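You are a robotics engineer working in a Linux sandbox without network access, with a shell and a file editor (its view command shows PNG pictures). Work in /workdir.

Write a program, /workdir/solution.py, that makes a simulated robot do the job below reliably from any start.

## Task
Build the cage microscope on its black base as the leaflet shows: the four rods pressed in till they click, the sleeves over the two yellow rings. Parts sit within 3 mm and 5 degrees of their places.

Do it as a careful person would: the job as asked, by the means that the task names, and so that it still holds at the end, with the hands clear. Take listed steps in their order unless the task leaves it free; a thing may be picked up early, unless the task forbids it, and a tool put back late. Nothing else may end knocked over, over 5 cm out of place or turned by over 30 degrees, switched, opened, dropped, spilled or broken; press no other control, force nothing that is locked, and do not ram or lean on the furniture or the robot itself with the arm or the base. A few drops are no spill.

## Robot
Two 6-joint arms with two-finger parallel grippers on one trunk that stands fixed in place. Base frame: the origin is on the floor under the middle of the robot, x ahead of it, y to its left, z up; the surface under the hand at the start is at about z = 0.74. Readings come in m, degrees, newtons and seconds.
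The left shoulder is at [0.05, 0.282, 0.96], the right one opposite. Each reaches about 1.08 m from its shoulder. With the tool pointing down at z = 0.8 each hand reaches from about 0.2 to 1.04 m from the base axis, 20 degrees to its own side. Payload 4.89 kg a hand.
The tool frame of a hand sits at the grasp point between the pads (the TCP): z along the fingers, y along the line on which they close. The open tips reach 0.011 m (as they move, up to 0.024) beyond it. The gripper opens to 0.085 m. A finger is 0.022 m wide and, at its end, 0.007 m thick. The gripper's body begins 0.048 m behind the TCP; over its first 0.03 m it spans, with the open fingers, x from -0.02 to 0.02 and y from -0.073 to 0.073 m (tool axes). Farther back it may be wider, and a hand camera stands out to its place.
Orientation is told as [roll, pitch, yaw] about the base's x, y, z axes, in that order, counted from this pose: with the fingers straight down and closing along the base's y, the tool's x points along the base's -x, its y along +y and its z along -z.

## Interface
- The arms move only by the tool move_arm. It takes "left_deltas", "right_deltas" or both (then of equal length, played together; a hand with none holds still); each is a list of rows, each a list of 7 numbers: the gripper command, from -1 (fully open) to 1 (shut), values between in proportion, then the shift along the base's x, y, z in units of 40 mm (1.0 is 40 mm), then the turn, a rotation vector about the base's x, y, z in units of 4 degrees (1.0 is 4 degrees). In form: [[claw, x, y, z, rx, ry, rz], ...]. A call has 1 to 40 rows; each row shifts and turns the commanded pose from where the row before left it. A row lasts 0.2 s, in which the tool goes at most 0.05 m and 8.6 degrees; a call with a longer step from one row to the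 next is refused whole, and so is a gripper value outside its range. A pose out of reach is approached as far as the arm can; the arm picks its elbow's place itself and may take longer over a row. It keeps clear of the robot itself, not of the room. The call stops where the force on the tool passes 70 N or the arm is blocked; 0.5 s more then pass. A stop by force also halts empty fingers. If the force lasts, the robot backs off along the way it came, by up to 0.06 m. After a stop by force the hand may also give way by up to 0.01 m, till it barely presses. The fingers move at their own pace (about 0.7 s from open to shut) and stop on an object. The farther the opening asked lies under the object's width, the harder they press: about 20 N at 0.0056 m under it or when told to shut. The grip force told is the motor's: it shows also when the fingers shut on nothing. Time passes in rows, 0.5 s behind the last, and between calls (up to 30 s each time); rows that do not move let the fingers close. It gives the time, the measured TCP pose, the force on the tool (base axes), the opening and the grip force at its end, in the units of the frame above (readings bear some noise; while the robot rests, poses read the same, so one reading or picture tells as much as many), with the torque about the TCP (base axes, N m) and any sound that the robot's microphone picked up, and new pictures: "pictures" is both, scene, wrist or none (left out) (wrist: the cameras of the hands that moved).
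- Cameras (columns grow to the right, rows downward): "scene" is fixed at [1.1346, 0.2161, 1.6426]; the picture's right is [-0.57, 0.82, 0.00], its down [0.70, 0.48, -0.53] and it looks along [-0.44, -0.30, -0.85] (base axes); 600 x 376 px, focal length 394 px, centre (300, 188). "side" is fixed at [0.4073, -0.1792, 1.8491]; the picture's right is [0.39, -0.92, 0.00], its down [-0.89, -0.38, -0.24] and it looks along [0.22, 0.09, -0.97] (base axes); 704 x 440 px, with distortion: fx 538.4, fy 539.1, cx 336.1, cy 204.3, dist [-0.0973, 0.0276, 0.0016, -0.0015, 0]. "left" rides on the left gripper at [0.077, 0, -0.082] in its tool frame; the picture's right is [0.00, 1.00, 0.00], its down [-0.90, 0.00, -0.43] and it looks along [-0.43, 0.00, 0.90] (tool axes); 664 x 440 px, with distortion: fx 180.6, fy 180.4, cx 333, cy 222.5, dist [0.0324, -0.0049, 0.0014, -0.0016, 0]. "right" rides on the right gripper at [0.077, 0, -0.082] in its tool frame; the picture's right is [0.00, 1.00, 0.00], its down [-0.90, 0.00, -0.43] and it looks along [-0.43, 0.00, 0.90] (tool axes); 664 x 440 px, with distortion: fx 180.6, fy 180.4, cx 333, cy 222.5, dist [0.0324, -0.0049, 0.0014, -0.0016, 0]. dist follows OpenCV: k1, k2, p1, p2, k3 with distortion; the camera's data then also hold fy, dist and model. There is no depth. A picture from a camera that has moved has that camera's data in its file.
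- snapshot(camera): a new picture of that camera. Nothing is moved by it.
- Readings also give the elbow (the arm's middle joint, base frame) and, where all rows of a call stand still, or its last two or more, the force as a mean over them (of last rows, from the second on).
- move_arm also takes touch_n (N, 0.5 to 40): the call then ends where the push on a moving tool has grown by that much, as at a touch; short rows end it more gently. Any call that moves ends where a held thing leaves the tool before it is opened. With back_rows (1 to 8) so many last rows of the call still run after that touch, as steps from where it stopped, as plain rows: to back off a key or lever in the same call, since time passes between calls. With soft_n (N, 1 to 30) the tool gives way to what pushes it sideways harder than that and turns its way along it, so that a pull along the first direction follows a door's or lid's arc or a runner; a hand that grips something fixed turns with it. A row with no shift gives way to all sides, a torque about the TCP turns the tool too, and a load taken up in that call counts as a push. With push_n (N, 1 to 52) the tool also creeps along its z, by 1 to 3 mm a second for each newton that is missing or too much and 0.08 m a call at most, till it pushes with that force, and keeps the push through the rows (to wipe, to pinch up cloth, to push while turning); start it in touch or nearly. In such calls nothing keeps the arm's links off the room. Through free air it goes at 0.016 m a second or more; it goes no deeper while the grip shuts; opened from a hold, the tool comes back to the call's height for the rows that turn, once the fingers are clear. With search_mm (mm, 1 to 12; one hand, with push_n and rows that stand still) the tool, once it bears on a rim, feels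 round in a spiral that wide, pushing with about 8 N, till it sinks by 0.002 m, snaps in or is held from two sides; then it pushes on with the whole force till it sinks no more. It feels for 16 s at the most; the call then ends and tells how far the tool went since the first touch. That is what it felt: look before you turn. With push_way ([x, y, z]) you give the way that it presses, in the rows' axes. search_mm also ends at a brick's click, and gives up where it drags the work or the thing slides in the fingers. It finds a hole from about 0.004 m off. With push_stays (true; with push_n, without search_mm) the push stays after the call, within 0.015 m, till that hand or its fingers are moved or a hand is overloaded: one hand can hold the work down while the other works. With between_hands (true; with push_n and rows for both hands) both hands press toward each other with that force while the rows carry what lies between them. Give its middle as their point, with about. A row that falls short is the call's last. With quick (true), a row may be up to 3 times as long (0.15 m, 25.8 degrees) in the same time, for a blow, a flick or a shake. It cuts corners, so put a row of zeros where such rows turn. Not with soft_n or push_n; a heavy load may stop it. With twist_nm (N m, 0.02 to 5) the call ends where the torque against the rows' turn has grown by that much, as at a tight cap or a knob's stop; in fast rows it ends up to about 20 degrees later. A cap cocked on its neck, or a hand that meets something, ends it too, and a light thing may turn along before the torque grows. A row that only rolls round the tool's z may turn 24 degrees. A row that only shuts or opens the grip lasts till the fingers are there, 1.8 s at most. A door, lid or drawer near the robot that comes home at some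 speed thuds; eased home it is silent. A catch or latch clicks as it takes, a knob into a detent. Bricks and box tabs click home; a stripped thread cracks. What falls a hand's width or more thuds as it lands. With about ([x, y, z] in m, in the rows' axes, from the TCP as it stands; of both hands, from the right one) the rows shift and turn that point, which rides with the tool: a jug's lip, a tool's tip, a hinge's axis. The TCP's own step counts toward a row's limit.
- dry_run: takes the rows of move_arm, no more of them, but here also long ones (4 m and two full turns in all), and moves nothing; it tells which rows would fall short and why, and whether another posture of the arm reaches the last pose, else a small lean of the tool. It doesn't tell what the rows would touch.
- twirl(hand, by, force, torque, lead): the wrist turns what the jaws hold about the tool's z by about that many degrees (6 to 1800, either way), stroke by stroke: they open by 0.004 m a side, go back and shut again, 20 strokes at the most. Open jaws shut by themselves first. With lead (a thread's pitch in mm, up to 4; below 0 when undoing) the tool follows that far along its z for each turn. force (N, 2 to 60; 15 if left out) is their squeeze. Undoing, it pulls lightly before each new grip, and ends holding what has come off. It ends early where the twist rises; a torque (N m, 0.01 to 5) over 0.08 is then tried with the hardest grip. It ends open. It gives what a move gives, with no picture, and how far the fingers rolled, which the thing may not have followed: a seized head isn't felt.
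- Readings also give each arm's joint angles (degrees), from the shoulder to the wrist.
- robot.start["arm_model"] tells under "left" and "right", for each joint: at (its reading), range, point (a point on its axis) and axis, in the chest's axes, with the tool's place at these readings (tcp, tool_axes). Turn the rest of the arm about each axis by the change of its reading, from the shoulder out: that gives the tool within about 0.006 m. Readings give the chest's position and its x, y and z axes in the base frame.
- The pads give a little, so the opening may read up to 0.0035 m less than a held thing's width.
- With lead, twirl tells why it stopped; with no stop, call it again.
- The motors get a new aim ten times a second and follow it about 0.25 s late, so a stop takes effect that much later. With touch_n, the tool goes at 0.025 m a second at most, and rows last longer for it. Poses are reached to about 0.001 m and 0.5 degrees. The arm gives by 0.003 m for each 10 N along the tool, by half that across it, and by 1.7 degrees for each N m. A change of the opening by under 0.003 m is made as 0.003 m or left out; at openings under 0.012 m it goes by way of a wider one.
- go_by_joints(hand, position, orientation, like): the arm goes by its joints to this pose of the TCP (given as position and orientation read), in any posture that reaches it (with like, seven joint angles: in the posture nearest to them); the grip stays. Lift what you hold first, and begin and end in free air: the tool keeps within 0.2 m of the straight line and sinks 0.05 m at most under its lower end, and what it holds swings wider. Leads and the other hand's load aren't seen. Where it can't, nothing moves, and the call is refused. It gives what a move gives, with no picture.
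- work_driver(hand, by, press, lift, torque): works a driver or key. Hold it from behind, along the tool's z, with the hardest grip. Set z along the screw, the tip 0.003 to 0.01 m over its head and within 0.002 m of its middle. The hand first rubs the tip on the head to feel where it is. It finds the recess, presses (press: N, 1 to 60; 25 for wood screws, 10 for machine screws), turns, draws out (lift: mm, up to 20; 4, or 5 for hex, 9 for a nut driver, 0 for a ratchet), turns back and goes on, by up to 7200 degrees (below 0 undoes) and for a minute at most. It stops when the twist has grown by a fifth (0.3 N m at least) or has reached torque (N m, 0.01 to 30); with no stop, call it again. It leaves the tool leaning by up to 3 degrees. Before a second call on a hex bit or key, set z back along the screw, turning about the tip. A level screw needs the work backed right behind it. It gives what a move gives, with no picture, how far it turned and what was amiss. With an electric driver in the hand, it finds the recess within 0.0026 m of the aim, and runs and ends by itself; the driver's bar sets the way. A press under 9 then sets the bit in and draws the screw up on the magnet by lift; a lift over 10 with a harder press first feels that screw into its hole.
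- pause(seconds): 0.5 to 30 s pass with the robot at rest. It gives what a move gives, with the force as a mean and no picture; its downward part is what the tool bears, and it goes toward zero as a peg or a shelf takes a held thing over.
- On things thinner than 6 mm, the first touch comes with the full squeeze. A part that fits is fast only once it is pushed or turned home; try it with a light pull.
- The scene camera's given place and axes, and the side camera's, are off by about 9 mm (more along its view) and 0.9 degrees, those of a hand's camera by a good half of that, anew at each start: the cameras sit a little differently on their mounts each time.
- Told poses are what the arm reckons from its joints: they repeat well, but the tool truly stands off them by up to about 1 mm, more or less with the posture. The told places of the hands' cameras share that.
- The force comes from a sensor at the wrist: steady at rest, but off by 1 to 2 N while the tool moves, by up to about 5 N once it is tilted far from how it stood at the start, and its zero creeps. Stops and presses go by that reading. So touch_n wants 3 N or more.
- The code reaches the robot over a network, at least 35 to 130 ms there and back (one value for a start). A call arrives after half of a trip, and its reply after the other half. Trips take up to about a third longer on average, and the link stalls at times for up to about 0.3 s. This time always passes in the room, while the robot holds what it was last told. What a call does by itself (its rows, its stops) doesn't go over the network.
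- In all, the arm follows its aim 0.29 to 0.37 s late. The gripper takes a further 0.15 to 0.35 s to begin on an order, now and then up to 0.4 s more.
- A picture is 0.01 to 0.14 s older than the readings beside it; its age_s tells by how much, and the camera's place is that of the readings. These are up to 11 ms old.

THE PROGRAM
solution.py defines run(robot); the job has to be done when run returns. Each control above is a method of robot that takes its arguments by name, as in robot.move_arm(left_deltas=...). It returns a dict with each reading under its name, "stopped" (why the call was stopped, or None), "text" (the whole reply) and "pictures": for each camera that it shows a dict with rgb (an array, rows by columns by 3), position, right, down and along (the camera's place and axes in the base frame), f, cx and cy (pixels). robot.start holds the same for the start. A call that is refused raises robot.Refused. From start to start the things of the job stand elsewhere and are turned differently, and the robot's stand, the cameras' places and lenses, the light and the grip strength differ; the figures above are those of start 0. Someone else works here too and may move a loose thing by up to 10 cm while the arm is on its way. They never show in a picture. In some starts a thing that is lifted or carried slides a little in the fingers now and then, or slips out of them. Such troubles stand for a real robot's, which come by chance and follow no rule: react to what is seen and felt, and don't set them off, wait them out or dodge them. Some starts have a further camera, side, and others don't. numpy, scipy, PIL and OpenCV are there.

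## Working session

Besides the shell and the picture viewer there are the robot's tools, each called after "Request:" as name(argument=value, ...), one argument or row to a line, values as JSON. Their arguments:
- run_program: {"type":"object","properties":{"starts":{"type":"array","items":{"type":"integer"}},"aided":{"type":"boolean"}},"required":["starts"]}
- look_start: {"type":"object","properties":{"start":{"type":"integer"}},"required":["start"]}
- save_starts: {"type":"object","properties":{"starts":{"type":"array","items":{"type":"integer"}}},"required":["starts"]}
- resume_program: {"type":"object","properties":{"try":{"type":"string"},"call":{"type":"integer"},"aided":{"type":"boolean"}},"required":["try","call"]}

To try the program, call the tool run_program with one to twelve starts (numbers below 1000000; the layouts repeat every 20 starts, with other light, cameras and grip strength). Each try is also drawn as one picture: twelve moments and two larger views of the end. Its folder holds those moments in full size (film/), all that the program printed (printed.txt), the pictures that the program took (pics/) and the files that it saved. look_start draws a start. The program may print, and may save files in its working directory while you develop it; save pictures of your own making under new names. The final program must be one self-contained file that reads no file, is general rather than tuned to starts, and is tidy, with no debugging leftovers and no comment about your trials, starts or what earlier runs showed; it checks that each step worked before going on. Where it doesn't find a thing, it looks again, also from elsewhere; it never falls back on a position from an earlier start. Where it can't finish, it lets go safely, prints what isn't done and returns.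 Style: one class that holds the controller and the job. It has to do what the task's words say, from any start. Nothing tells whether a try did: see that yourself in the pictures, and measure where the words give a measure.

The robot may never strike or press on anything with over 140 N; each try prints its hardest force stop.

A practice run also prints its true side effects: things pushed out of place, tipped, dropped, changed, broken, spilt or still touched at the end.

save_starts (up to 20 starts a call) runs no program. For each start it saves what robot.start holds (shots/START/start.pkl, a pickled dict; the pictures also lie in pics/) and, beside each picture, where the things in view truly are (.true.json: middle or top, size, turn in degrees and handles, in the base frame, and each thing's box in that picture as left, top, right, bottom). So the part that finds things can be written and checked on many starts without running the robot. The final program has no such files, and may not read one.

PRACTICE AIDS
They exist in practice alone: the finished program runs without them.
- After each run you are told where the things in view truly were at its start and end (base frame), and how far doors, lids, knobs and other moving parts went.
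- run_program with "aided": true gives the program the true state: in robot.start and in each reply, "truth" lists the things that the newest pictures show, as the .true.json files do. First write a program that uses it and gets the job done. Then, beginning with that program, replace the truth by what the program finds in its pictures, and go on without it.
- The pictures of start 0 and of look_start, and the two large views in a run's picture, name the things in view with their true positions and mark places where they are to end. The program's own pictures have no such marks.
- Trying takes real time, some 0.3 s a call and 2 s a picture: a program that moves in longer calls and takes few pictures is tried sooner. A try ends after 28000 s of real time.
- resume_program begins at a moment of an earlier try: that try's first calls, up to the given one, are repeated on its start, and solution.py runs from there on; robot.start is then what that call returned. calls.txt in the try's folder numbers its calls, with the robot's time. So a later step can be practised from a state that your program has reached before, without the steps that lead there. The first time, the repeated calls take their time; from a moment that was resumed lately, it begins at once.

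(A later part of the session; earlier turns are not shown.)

```bash
cd /workdir && ls && wc -l dev/*.py && cat build.sh && cat dev/vis.py
```

```text
__pycache__
bases.npy
build.sh
cal0.py
cal0_left.npy
cal0_right.npy
cal1.py
cal13_left.npy
cal13_right.npy
cals.pkl
ck.py
cols.pkl
dev
ds.py
fb.py
geo.py
hunch.pkl
ident.pkl
kin.py
last.sh
lg.py
m1.py
mont.py
old1
ov.py
ph.py
pics
plotscan.py
r1.py
runs
shots
solution.py
start0
t1.py
t10.py
t2.py
t3.py
t4.py
t5.py
t6.py
t7.py
t8.py
t9.py
u1.py
u2.py
u3.py
v
w1.py
w2.py
w3.py
w4.py
w5.py
w6.py
xp.py
z1.py
    83 dev/core.py
   729 dev/job.py
  1335 dev/main.py
    62 dev/tail.py
   606 dev/vis.py
    48 dev/x_drop.py
  2863 total
#!/bin/bash
cd /workdir; cat dev/vis.py dev/job.py > dev/main.py
if [ "$1" = final ]; then cp dev/main.py solution.py; else cat dev/main.py dev/tail.py $1 > solution.py; fi
python3 -m py_compile solution.py
"""Builds the cage microscope of the leaflet on its black base.

Lengths are in mm and angles in degrees. A pose is (x, y, z, yaw, roll, pitch), of the tool's grasp
point or of a thing's middle; at pitch 0 the fingers point down and a thing stands upright. Things
are found by fitting their outlines to the wrist cameras' pictures, and fits are finished by touch.
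"""
from functools import lru_cache
from itertools import product
from types import SimpleNamespace as Record

import cv2
import numpy as np
from scipy.optimize import least_squares
from scipy.spatial.transform import Rotation

TABLE, DECK, ROD_TOP = 740.0, 760.0, 880.0
LOOSE_TOP = TABLE + 54
PALM = 48
PITCHES = (-35, 55)  # how far the tool can lean over the table: towards its camera, and away from it
BAY = np.array([[-218, -470], [146, 535]])  # the free table top round the base; the leaflet stands behind it
PARKED = {'left': (450, 420, 1030, 0, 0, 0), 'right': (450, -420, 1030, 0, 0, 0)}

MIDDLE = (0, 0)
RINGS = [(20, -20), (-20, 20)]
ROD_HOLES = [(20, -20), (20, 20), (-20, -20), (-20, 20)]
RACK_HOLES = [(-67.5, 0), (-22.5, 0), (22.5, 0), (67.5, 0)]
RACK_TOP, RACK_FLOOR = TABLE + 36, TABLE + 6

# The leaflet: part, place on the base, and the heights of its foot over the deck where it enters and where it sits.
STEPS = [Record(name=name, place=place, rim=DECK + rim, seat=DECK + seat) for name, places, rim, seat in (
    ('lamp', [MIDDLE], 0, -15), ('diffuser', [MIDDLE], 11, 2.5), ('rod', ROD_HOLES, 0, -14),
    ('short sleeve', RINGS, 120, 0), ('green plate', [MIDDLE], 120, 25), ('cell', [MIDDLE], 35, 29),
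    ('short sleeve', RINGS, 120, 35), ('red plate', [MIDDLE], 120, 60), ('objective', [MIDDLE], 70, 49),
    ('long sleeve', RINGS, 120, 70), ('blue plate', [MIDDLE], 120, 105), ('draw tube', [MIDDLE], 115, 101),
    ('eyepiece', [MIDDLE], 155, 137), ('cover', [MIDDLE], 177, 168)) for place in places]

# Ranges of log brightness, redness and blueness, all relative to the table.
COLOURS = {
    'black': ((-5, -0.10, -0.10), (-0.85, 0.06, 0.25)),
    'slate': ((-5, -0.20, 0.05), (-0.50, 0.02, 0.60)),
    'grey': ((-0.55, -0.08, 0.09), (0.60, 0.00, 0.21)),
    'white': ((0.18, -0.09, 0.09), (1.00, 0.00, 0.22)),
    'rod': ((-0.60, -0.08, 0.00), (0.60, 0.02, 0.21)),
    'steel': ((-0.80, -0.06, -0.20), (-0.30, 0.05, 0.20)),
    'brass': ((-0.90, 0.10, -0.70), (0.30, 0.30, -0.33)),
    'wood': ((-0.80, 0.10, -0.42), (0.05, 0.24, -0.15)),
    'orange': ((-0.90, 0.34, -0.85), (0.10, 0.66, -0.42)),
    'red': ((-1.20, 0.45, -0.55), (0.00, 1.40, -0.10)),
    'green': ((-1.30, -0.75, -0.30), (-0.10, -0.28, 0.10)),
    'blue': ((-1.20, -0.40, 0.50), (0.05, -0.14, 1.10)),
    'purple': ((-1.00, 0.07, 0.25), (0.00, 0.30, 0.70)),
}
COLOUR_SLACK = np.array([0.25, 0.06, 0.07])
NO_COLOUR = np.full((2, 3), 9)
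UP = np.array([0, 0, 1, 0, 0, 0.0])


# ---------------------------------------------------------------- geometry

def pose_at(xy, z, yaw=0, roll=0, pitch=0):
    return np.array([xy[0], xy[1], z, yaw, roll, pitch], float)


def spin(yaw, roll=0, pitch=0):
    return Rotation.from_euler('ZXY', np.transpose([yaw, roll, pitch]), degrees=True).as_matrix()


def tool_axes(*angles):
    return spin(*angles) * [-1, 1, -1]


def angles_along(axis):
    """The yaw, roll and pitch that point a thing's top this way."""
    x, y, z = np.transpose(axis)
    return np.degrees(np.transpose([np.arctan2(y, x), 0 * z, np.arctan2(np.hypot(x, y), z)]))


def turn_between(first, second):
    return Rotation.from_matrix(second @ first.T).as_rotvec(degrees=True)


def apart(first, second):
    return np.linalg.norm(np.asarray(first)[..., :2] - np.asarray(second)[..., :2], axis=-1)


def unit(vectors):
    return vectors / (np.linalg.norm(vectors, axis=-1, keepdims=True) + 1e-9)


def lattice(*ranges):
    return np.stack(np.meshgrid(*ranges, indexing='ij'), -1)


def level_grid(low, high, step, z):
    return lattice(np.arange(low[0], high[0], step), np.arange(low[1], high[1], step), [z])[:, :, 0]


def circle(radius, middle=MIDDLE, corners=36):
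    angle = np.arange(corners) * 2 * np.pi / corners
    return np.c_[np.cos(angle), np.sin(angle)] * radius + middle


def rectangle(length, width):
    corners = np.array([[1, -1], [1, 1], [-1, 1], [-1, -1], [1, -1]]) * [length / 2, width / 2]
    return np.vstack([np.linspace(a, b, int(np.abs(b - a).max() / 3), endpoint=False)
                      for a, b in zip(corners, corners[1:])])


def raised(flat, z=0.0):
    return np.c_[flat, np.full(len(flat), z)]


def placed(points, poses):
    """Points (n, 3) carried to a pose, or to each of several."""
    return points @ np.swapaxes(spin(*poses[..., 3:].T), -1, -2) + poses[..., None, :3]


def spot_on(pose, place):
    return placed(raised([place]), pose)[0, :2]


def climb(score, best, span, rounds, steps=7):
    """Coarse-to-fine grid search for the pose with the highest score."""
    for _ in range(rounds):
        offsets = lattice(*(np.linspace(-s, s, steps) if s else [0] for s in span))
        trials = best + offsets.reshape(-1, len(span))
        values = score(trials)
        best, span, steps = trials[values.argmax()], np.array(span) * 2.4 / (steps - 1), 7
    return best, values.max()


# ---------------------------------------------------------------- the hand's shape

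def tip_reach(gap):
    """How far the finger tips stand out beyond the TCP."""
    return np.sqrt(57.5 ** 2 - (gap / 2 - 5.5) ** 2) - 33


def hand_blocks(gap):
    """The hand in its tool frame, as blocks of eight corners: fingers, palm, camera and wrist."""
    tip, inner = tip_reach(gap), gap / 2
    finger = [[(11, inner, inner + 7.5, tip), (11, inner, inner + 13, tip - 6)],
              [(11, inner, inner + 13, tip - 6), (11, inner, inner + 13, tip - 32)],
              [(14, inner, inner + 24, tip - 30), (19.5, 5, 56 + inner * 0.45, -PALM)]]
    blocks = [[(x, side * y, z) for half, near, far, z in ends for x in (-half, half) for y in (near, far)]
              for ends in finger for side in (-1, 1)]
    for xs, ys, zs in (((-20, 20), (-73, 73), (-PALM, -84)), ((-57, 100), (-46, 46), (-84, -130)),
                       ((-48, 48), (-48, 48), (-130, -280))):
        blocks.append([(x, y, z) for z in zs for x in xs for y in ys])
    return np.array(blocks, float)


@lru_cache
def hand_points(gap, blocks=None):
    """Points all over the hand's surface, or over its first few blocks."""
    points = []
    for block in hand_blocks(gap)[:blocks].reshape(-1, 2, 2, 2, 3):
        shares = [np.linspace((1, 0), (0, 1), int(np.abs(np.diff(block, axis=k)).max() / 6) + 2) for k in range(3)]
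        solid = np.einsum('ai,bj,ck,ijkx->abcx', *shares, block)
        points += [solid.take((0, -1), axis=k).reshape(-1, 3) for k in range(3)]
    return np.vstack(points)


# ---------------------------------------------------------------- the things' shapes

def prism(outline, bottom, top, side=None, face=None):
    """One piece of a shape; with no height it is a mark on a face. A number as outline is a diameter."""
    outline = circle(outline / 2, corners=12 + 4 * int(outline / 4)) if np.isscalar(outline) else outline
    return Record(outline=outline, bottom=bottom, top=top, side=side, face=face or side)


def mark(outline, height, colour=None):
    return prism(outline, height, height, colour)


def edges_of(piece):
    """A piece's edges: both ends, the normals and colours of the two faces that meet there, and whether it is a rim."""
    start, stop = piece.outline, np.roll(piece.outline, -1, 0)
    outward = raised((stop - start) @ [[0, -1], [1, 0]])
    if piece.top == piece.bottom:
        way = (0, 0, 1 if piece.top else -1)
        return [(((*a, piece.top), (*b, piece.top)), (way, way), (piece.face, None), True) for a, b in zip(start, stop)]
    levels = np.linspace(piece.bottom, piece.top, int((piece.top - piece.bottom) / 3) + 2)
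    rims = [(((*a, z), (*b, z)), ((0, 0, way), out), (piece.face, piece.side), True)
            for z, way in ((piece.top, 1), (piece.bottom, -1)) for a, b, out in zip(start, stop, outward)]
    flanks = [(((*a, low), (*a, high)), (before, out), (piece.side, piece.side), False)
              for a, before, out in zip(start, np.roll(outward, 1, 0), outward) for low, high in zip(levels, levels[1:])]
    return rims + flanks


def kind(width, height, bite, shape, period=0, tilts=(0, 90, 180), two_ended=False):
    """A kind of thing, held by its top bite mm. It looks the same every period degrees, or is round.

    It can rest at each of the tilts. A two-ended one is the same upside down.
    """
    edges = [(k, *edge) for k, piece in enumerate(shape) for edge in edges_of(piece)]
    owner, ends, normals, colours, rim = (np.array(column) for column in zip(*edges))
    middle = np.array([0, 0, height / 2])
    cores = np.array([[*piece.outline.mean(0), (piece.bottom + piece.top) / 2] for piece in shape])
    solids = [np.vstack([raised(piece.outline, piece.bottom), raised(piece.outline, piece.top)]) - middle
              for piece in shape if piece.top > piece.bottom]
    return Record(width=width, height=height, bite=bite, shape=shape, period=period, two_ended=two_ended,
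                  tilts=tilts[:-1] if two_ended else tilts, solids=solids, corners=np.vstack(solids),
                  edges=Record(owner=owner, ends=ends - middle, core=cores[owner] - middle, normals=normals, colours=colours, rim=rim))


def block(length, width, height, colour):
    return kind(width, height, 0, [prism(rectangle(length, width), 0, height, colour)], period=180)


def plate(colour):
    holes = [mark(outline, z) for z in (0, 10) for outline in (20.3, *(circle(3.3, hole, 12) for hole in ROD_HOLES))]
    return kind(54, 10, 8, [prism(rectangle(54, 54), 0, 10, colour), *holes], period=90, two_ended=True)


def sleeve(height, side, face):
    shape = [prism(14, 0, height - 0.6, side, face), mark(6.5, 0), mark(6.5, height - 0.6)]
    return kind(14, height, 15, shape, two_ended=True)


KINDS = {
    'base': kind(110, 20, 0, [prism(rectangle(110, 110), 0, 20), prism(rectangle(24, 152), 0, 6)]),
    'rack': block(175, 30, 35.7, 'wood'),
    'stand': block(158, 40, 18, 'wood'),
    'rod': kind(6, 134, 65, [prism(6, 0.8, 133.2), mark(4.4, 0), mark(4.4, 134)], two_ended=True),
    'lamp': kind(24, 26, 9, [prism(24, 0, 26, 'brass'), mark(17.4, 26, 'white'), mark(5.2, 26)]),
    'diffuser': kind(30.5, 11, 9, [prism(30.5, 0, 10.2, None, 'white'), mark(24.8, 0)]),
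    'short sleeve': sleeve(25, 'black', 'slate'),
    'long sleeve': sleeve(35, 'brass', 'brass'),
    'green plate': plate('green'),
    'red plate': plate('red'),
    'blue plate': plate('blue'),
    'cell': kind(26.7, 15, 4.5, [prism(26.7, 6, 15, 'purple'), prism(20, 0, 6, 'purple'), mark(16.2, 15, 'white')],
                 tilts=(0, 61, 90, 180)),
    'objective': kind(26.3, 33, 11, [prism(26.3, 20, 33, 'steel', 'grey'), prism(20, 0, 20, 'steel'),
                                     mark(17.6, 33, 'slate'), mark(10, 33)], tilts=(0, 79, 180)),
    'draw tube': kind(29.7, 54, 22, [prism(29.7, 14, 53.3, 'black', 'slate'), prism(20, 0, 14, 'black'),
                                     mark(23.2, 53.3)]),
    'eyepiece': kind(28.3, 40, 19, [prism(28.3, 18, 40, 'grey'), prism(23, 0, 18, 'steel'),
                                    mark(21.8, 40, 'slate'), mark(14.8, 40)]),
    'cover': kind(35.3, 12, 10, [prism(35.3, 0, 11.1, 'orange'), mark(29, 0)]),
}
PARTS = list(dict.fromkeys(step.name for step in STEPS))


def thing(name, pose, score=1.0):
    return Record(name=name, kind=KINDS[name], pose=np.array(pose, float), score=score, loose=True)


def resting(name, xy, floor, yaw=0, tilt=0):
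    lowest = (KINDS[name].corners @ spin(0, 0, tilt)[2]).min() if tilt else -KINDS[name].height / 2
    return thing(name, pose_at(xy, floor - lowest, yaw, 0, tilt))


def axis_of(item):
    return spin(*item.pose[3:])[:, 2]


def upended(item):
    """A thing's pose, told with no roll if it is round."""
    return item.pose if item.kind.period else np.r_[item.pose[:3], angles_along(axis_of(item))]


def stands(item):
    return not item.pose[4:].any()


def has_heading(item):
    return item.pose[5] % 180 != 0 or item.kind.period > 0


def bodies_of(things):
    return [placed(solid, item.pose) for item in things for solid in item.kind.solids]


def height_map(things, base, margin):
    """A function that tells how high the things and the room stand at points, all grown sideways by the margin."""
    corner, cell = base[:2] - [500, 800], 2.0
    x, y, _ = np.moveaxis(level_grid((-500, -800), (500, 800), cell, 0), -1, 0)
    heights = TABLE + np.clip(1.5 * (x - BAY[1, 0]), 0, 270)
    heights[(x > BAY[1, 0] + 40) & (y > 100)] = TABLE + 270
    heights[y < BAY[0, 1]] = np.where(x > 55, TABLE + 140, TABLE + 14)[y < BAY[0, 1]]
    for body in bodies_of(things):
        outline = cv2.convexHull(((body[:, :2] - corner) / cell)[:, ::-1].round().astype(np.int32))
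        cover = cv2.fillConvexPoly(np.zeros(heights.shape, np.uint8), outline, 1)
        heights = np.maximum(heights, cover * body[:, 2].max())
    size = 2 * int(margin / cell) + 1
    heights = cv2.dilate(heights, cv2.getStructuringElement(cv2.MORPH_ELLIPSE, (size, size)))

    def height_at(points):
        index = np.clip(((points[..., :2] - corner) / cell).round().astype(int), 0, np.array(heights.shape) - 1)
        return heights[index[..., 0], index[..., 1]]
    return height_at


# ---------------------------------------------------------------- pictures

def project(view, points):
    local = (points - view.origin) @ view.axes.T
    x, y = np.moveaxis(np.clip(local[..., :2] / np.maximum(local[..., 2:], 1.0), -2.2, 2.2), -1, 0)
    k1, k2, p1, p2, k3 = view.dist[:5]
    r2 = x * x + y * y
    radial = 1 + r2 * (k1 + r2 * (k2 + r2 * k3))
    bent = np.stack([x * radial + 2 * p1 * x * y + p2 * (r2 + 2 * x * x),
                     y * radial + 2 * p2 * x * y + p1 * (r2 + 2 * y * y)], -1)
    return bent * view.focal + view.centre


def sample(image, pixels):
    return cv2.remap(image, np.asarray(pixels, np.float32), None, cv2.INTER_LINEAR)


def mounted(view, mount):
    """The view with its camera shifted and turned on its mount."""
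    origin, axes = view.told
< truncated lines 383-408 >
...lation=cv2.INTER_AREA)
    level = small.mean(-1, keepdims=True)
    plain = (np.abs(small / level - 1).max(-1, keepdims=True) < 0.06) & (np.abs(np.log(level)) < 0.3)
    weight = cv2.GaussianBlur(plain.astype(np.float32), (0, 0), 8)[..., None]
    light = (cv2.GaussianBlur(small * plain, (0, 0), 8) + 0.02) / (weight + 0.02)
    ratio = rgb / table / cv2.resize(light, view.clear.shape[::-1])
    red, green, blue = np.moveaxis(ratio, -1, 0) / (ratio.mean(-1) + 0.1)
    view.tint = np.dstack([np.log(ratio.mean(-1)), red - green, blue - (red + green) / 2])
    view.soft = cv2.GaussianBlur(np.sqrt(ratio), (0, 0), 0.7)
    return view


def likeness(tint, low, high):
    excess = np.maximum(low - tint, tint - high) / COLOUR_SLACK
    return np.clip(1 - excess.max(-1), 0, 1)


# ---------------------------------------------------------------- the base and the cameras' mounts

def find_base(view):
    """The pose at which the view is most like a dark square with two bright rings, and how like."""
    grid = level_grid((350, -450), (1050, 400), 2.0, DECK)
    seen = sample(view.rgb[..., :2].min(-1), project(view, grid))
    results = []
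    for yaw in range(-20, 21, 2):
        local = level_grid((-70, -70), (71, 71), 2.0, 0) @ spin(yaw)
        pattern = 0.5 * (np.abs(local).max(-1) > 55) + sum(np.abs(apart(local, ring) - 8.3) < 1.8 for ring in RINGS)
        match = cv2.matchTemplate(seen, cv2.GaussianBlur(pattern.astype(np.float32), (0, 0), 0.8), cv2.TM_CCOEFF_NORMED)
        results.append((pose_at(grid[35:-35, 35:-35].reshape(-1, 3)[match.argmax()], DECK, yaw), match.max()))
    return max(results, key=lambda result: result[1])


def find_rings(view, base):
    """The pixels of the two yellow rings' middles, or None unless both rings show whole."""
    yellow = cv2.GaussianBlur(view.rgb[..., :2].min(-1) - view.rgb[..., 2], (0, 0), 1.0)

    def yellowness(middles):
        points = raised(np.vstack([circle(r, middle) for middle in middles for r in (7.3, 8.3, 9.3)]))
        return lambda poses: sample(yellow, project(view, placed(points, poses))).mean(1)

    base, _ = climb(yellowness(RINGS), base, (24, 24, 0, 0, 0, 0), 1, steps=33)
    middles = []
    for ring in RINGS:
        pose, level = climb(yellowness([MIDDLE]), pose_at(spot_on(base, ring), DECK), (3, 3, 0, 0, 0, 0), 5)
        along = sample(yellow * view.clear, [project(view, placed(raised(circle(8.3)), pose))])
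        if level < 25 or along.min() < 0.4 * level:
            return None
        middles.append(project(view, pose[:3]))
    return middles


def calibrate(views, base):
    """The camera's mount and the base's pose that best explain the rings in all views, and the misfit in pixels."""
    seen = [(view, pixels) for view in views if (pixels := find_rings(view, base)) is not None]

    def misfit(x):
        middles = placed(raised(RINGS, 0.2), pose_at(x[6:8], DECK, x[8]))
        return np.concatenate([(project(mounted(view, x[:6]), middles) - pixels).ravel() for view, pixels in seen]
                              + [x[:6] / 60])

    result = least_squares(misfit, np.r_[np.zeros(6), base[[0, 1, 3]]], loss='soft_l1', f_scale=0.3)
    spread = np.sqrt(np.mean(result.fun ** 2)) if len(seen) >= 5 else np.inf
    return result.x[:6], pose_at(result.x[6:8], DECK, result.x[8]), spread


# ---------------------------------------------------------------- fitting shapes to pictures

def contour(view, item, above=0):
    """The edges of a thing that show in the view, from some height up: middles, normals, colours within and weights."""
    edges, solids, axes = item.kind.edges, item.kind.solids, spin(*item.pose[3:])
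    eye = (view.origin - item.pose[:3]) @ axes
    facing = np.einsum('nij,nj->ni', edges.normals, eye - edges.ends[:, 0]) > 0
    outline = facing[:, 0] != facing[:, 1]
    shown = outline | (edges.rim & facing[:, 0])
    owner, ends, facing, outline = edges.owner[shown], edges.ends[shown], facing[shown], outline[shown]
    points = ends.mean(1)
    first, last = (project(view, placed(ends[:, k], item.pose)) for k in (0, 1))
    middle = (first + last) / 2
    length = apart(first, last) * (sample(view.clear, [middle])[0] > 0.99) * (placed(points, item.pose)[:, 2] > above)
    normal = unit(last - first) @ [[0, -1], [1, 0]]
    normal *= np.sign((normal * (middle - project(view, placed(edges.core[shown], item.pose)))).sum(1))[:, None]
    crisp, outer = edges.normals[shown, 0] @ axes[2] * edges.rim[shown] > -0.7, outline.copy()
    for k, solid in enumerate(solids):
        rim = (owner == k) & outline
        covered = (owner != k) & (((middle[:, None] - middle[rim]) * normal[rim]).sum(-1).max(1, initial=-1) < 0)
        outer &= ~covered
        crisp &= ~(covered & (owner < len(solids)) & ((eye[2] - points[:, 2]) * (solid[:, 2].mean() - points[:, 2]) > 0))
    outer |= (owner >= len(solids)) & (abs(unit(eye)[2]) > 0.4)
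    names = np.where(facing[:, 0], *edges.colours[shown].T)
    if abs(axes[2, 2]) < 0.7:
        names[names == 'steel'] = 'grey'  # lying steel mirrors the ceiling, standing steel the table
    low, high = np.moveaxis([COLOURS.get(name, NO_COLOUR) for name in names], 1, 0)
    return Record(view=view, points=points, normal=normal, low=low, high=high,
                  coloured=length * outer * names.astype(bool), crisp=length * crisp)


def colour_score(contours, poses):
    """The share of the contours that has the right colour inside, and another or a much lighter one outside."""
    total = 0
    for c in contours:
        pixels = project(c.view, placed(c.points, poses))
        inner, outer = (sample(c.view.tint, pixels + d * c.normal) for d in (-1.5, 2.5))
        same_shade = np.clip(1.6 - 4 * (outer[..., 0] - inner[..., 0]), 0, 1)
        total = total + (likeness(inner, c.low, c.high) - likeness(outer, c.low, c.high) * same_shade) @ c.coloured
    return total / (sum(c.coloured.sum() for c in contours) + 10)


def edge_gain(contours, poses, noise=0.1):
    """How much the contours explain: the sum of the steps of colour across them, less what noise would give."""
    total = 0
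    for c in contours:
        pixels = project(c.view, placed(c.points, poses))
        step = sample(c.view.soft, pixels + 0.6 * c.normal) - sample(c.view.soft, pixels - 0.6 * c.normal)
        total = total + (np.linalg.norm(step, axis=-1) ** 0.7 - noise) @ c.crisp
    return total


def edge_score(contours, poses):
    """The mean step of colour across the contours."""
    return edge_gain(contours, poses, 0) / (sum(c.crisp.sum() for c in contours) + 10)


def ridge_score(contours, poses):
    """The share of a rod's length at which the views show a steel line, less the share at which it runs on beyond."""
    stations = np.r_[-84, -78, -72, np.linspace(-64, 64, 18), 72, 78, 84]
    axis = placed(lattice([0], [0], stations)[0, 0], poses)
    way, inside = unit(axis[:, -1:] - axis[:, :1]), np.abs(stations) < 67
    total, count = 0, 3
    for view in (c.view for c in contours):
        pixels = project(view, axis)
        across = project(view, axis + unit(np.cross(way, axis - view.origin))) - pixels
        left, right, *middles = (sample(view.soft, pixels + d * across) for d in (-5.5, 5.5, -1.7, 0, 1.7))
        ridge = np.mean([np.tanh(np.sqrt(np.maximum(((m - left) * (m - right)).sum(-1), 0)) / 0.07) for m in middles], 0)
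        steely = np.maximum(likeness(sample(view.tint, pixels), *COLOURS['rod']), np.abs(way[..., 2]) > 0.95)
        weight = sample(view.clear, pixels)
        total, count = total + (ridge * steely * weight) @ np.where(inside, 1, -2), count + weight @ inside
    return total / count


def presence(item):
    return ridge_score if item.name == 'rod' else colour_score


def fit(views, item, score, shift=(0, 0, 0), turn=(0, 0, 0), rounds=1, steps=7, above=0):
    """The thing shifted and turned, by so much at most, to where it scores best in the views."""
    contours = [contour(view, item, above) for view in views]
    return thing(item.name, *climb(lambda poses: score(contours, poses), item.pose, (*shift, *turn), rounds, steps))


def slide(views, item, score, reach, rounds):
    """The same for a thing that stays as it rests, and only slides and turns on its support."""
    return fit(views, item, score, (reach, reach, 0), (2 * reach * has_heading(item), 0, 0), rounds)


def tumble(views, item, score, reaches):
    """The same for a thing that may lean on others in any way."""
    for reach in reaches:
        item = fit(views, item, score, shift=[reach] * 3, rounds=2)
        item = fit(views, item, score, turn=[reach * 90 / max(item.kind.width, item.kind.height)] * 3, rounds=2)
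    return item


def rests_near(views, name, spot, tilts, reach):
    """For each way to rest, the best pose by colour within reach of a spot on a support."""
    found = []
    for tilt in tilts:
        period = 360 if tilt % 180 else KINDS[name].period
        tries = [fit(views, resting(name, spot, spot[2], yaw, tilt), colour_score, (reach, reach, 0),
                     steps=2 * int(reach / 3) + 1) for yaw in range(0, period or 1, 20)]
        found.append(slide(views, max(tries, key=lambda item: item.score), colour_score, 4, 3))
    return found


def nearest_views(views, point, count=4):
    """The nearest of the views that show a point well."""
    around = [point[:3] + raised(circle(20))]
    shown = [view for view in views if apart(view.origin, point) < 300
             and sample(view.clear, project(view, np.array(around))).mean() > 0.55]
    return sorted(shown, key=lambda view: np.linalg.norm((view.origin - point[:3]) * [1, 1, 0.5]))[:count]


def colour_spots(views, grid, colours, blur):
    """The cells of a grid where the views agree on a patch of these colours, the clearest first."""
    votes, voters = 0, 1e-12
    for view in views:
        pixels = project(view, grid)
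        weight = sample(view.clear, pixels) / np.linalg.norm(grid - view.origin, axis=-1) ** 3
        tint = sample(view.tint, pixels)
        votes = votes + weight * np.max([likeness(tint, *COLOURS[colour]) for colour in colours], axis=0)
        voters = voters + weight
    votes = cv2.GaussianBlur(votes / voters, (0, 0), blur) - 0.5 * cv2.GaussianBlur(votes / voters, (0, 0), 3 * blur)
    peaks = (votes > 0.15) & (votes == cv2.dilate(votes, np.ones((9, 9))))
    return [tuple(cell) for cell in np.argwhere(peaks)[np.argsort(-votes[peaks])]]


def sightings(views, name, ground, fallen):
    """Every place where the views may show such a thing: standing on the table, or fallen anywhere on the ground."""
    sought, spots = KINDS[name], []
    tops = {piece.face for piece in sought.shape} - {'steel'}
    bodies = {colour for piece in sought.shape[:len(sought.solids)] for colour in (piece.side, piece.face)}
    blur = max(sought.width, np.ptp(sought.corners[:, 0]) / 2) / 8
    for height, colours in ((sought.height, tops), (min(sought.width, sought.height) / 2, bodies)):
        cells = colour_spots(views, ground + [0, 0, height], colours - {None}, blur)
        for spot in [ground[cell] for cell in cells if fallen or ground[cell][2] <= TABLE][:12]:
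            if all(np.linalg.norm(spot - other) > 7 for other in spots):
                spots.append(spot)
    if fallen and 'black' in bodies:
        spots += [spot for spot in ground[::9, ::9].reshape(-1, 3) if spot[2] == DECK]
    return [item for spot in spots if len(near := nearest_views(views, spot)) > 1
            for item in rests_near(near, name, spot, sought.tilts if fallen else [0], 30 if sought.period == 180 else 12)]


def fallen_rods(views, ground):
    """Every place where the views may show a fallen rod: a line in one view, raised at both ends till all agree."""
    grid, found = level_grid(ground[0, 0], ground[-1, -1], 1.0, TABLE + 8), []
    levels = lattice(*[np.r_[3:26:2.5, 28:60:4]] * 2).reshape(-1, 2, 1) + TABLE
    for view in views:
        pixels = project(view, grid)
        image = np.clip(sample(view.soft, pixels)[..., 2] * 160, 0, 255) * (apart(grid, view.origin) < 260)
        lines = cv2.createLineSegmentDetector().detect(image.astype(np.uint8))[0]
        for line in lines.reshape(-1, 2, 2)[..., ::-1] if lines is not None else []:
            ends = raised(line) + grid[0, 0]
            if apart(*ends) < 25 or len(near := nearest_views(views, ends.mean(0))) < 2:
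                continue
            seen = fit([view], thing('rod', np.r_[ends.mean(0), angles_along(ends[1] - ends[0])]), ridge_score, (4, 4, 0))
            if seen.score > 0.15:
                rays = ends - ends.mean(0) + seen.pose[:3] - view.origin
                lifted = view.origin + rays * (levels - view.origin[2]) / rays[:, 2:]
                axes = unit(lifted[:, 1] - lifted[:, 0])
                poses = np.vstack([np.c_[lifted.mean(1) + along * axes, angles_along(axes)] for along in range(-48, 49, 16)])
                poses = poses[poses[:, 2] - 67 * np.abs(np.cos(np.radians(poses[:, 5]))) > TABLE]
                best = poses[ridge_score([Record(view=other) for other in near], poses).argmax()]
                found.append(tumble(near, thing('rod', best), ridge_score, (6, 4, 2)))
    return found


def refine(views, item):
    """A resting thing's exact place."""
    for reach in (2.5, 1.0):
        item = slide(views, item, ridge_score if item.name == 'rod' else edge_score, reach, 2)
    return item


def identify(views, hunch, floors):
    """The poses that may explain close views of a hunch, the best first: at rest on one of the floors, or leaning."""
    if hunch.name == 'rod':
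        poses = hunch.pose + np.outer(np.arange(-45, 46, 3), np.r_[axis_of(hunch), 0, 0, 0])
        hunch = thing('rod', poses[ridge_score([Record(view=view) for view in views], poses).argmax()])
        level = [slide(views, resting('rod', hunch.pose, z, upended(hunch)[3], 90), ridge_score, 6, 3) for z in floors]
        leaning = [tumble(views, hunch, ridge_score, (6, 4, 2, 1))]
    else:
        level = [item for z in floors for item in rests_near(views, hunch.name, np.r_[hunch.pose[:2], z], hunch.kind.tilts, 15)]
        leaning = [tumble(views, tumble(views, item, colour_score, (8, 6, 4)), edge_score, (3, 2, 1)) for item in level]
    found = [refine(views, item) for item in level] + leaning
    for k, item in enumerate(found):
        item.score = fit(views, item, presence(item)).score
        item.evidence = max(item.score, 0) * fit(views, item, edge_gain).score * (1 if k < len(level) else 0.8)
    return sorted(found, key=lambda item: -item.evidence)


def foot_offset(view, foot, ahead):
    """How far along a level direction a hanging rod's foot is from this point, going by where its line ends."""
    shifts, heights = np.arange(-15, 15, 0.2), np.arange(1, 12)
    edge = foot + np.outer(shifts + 2.5, ahead)[:, None]
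    rod, beyond = (sample(view.soft, project(view, edge + np.outer(way * heights, UP[:3]))).mean(1) for way in (1, -1))
    return shifts[np.linalg.norm(rod - beyond, axis=-1).argmax()]
```

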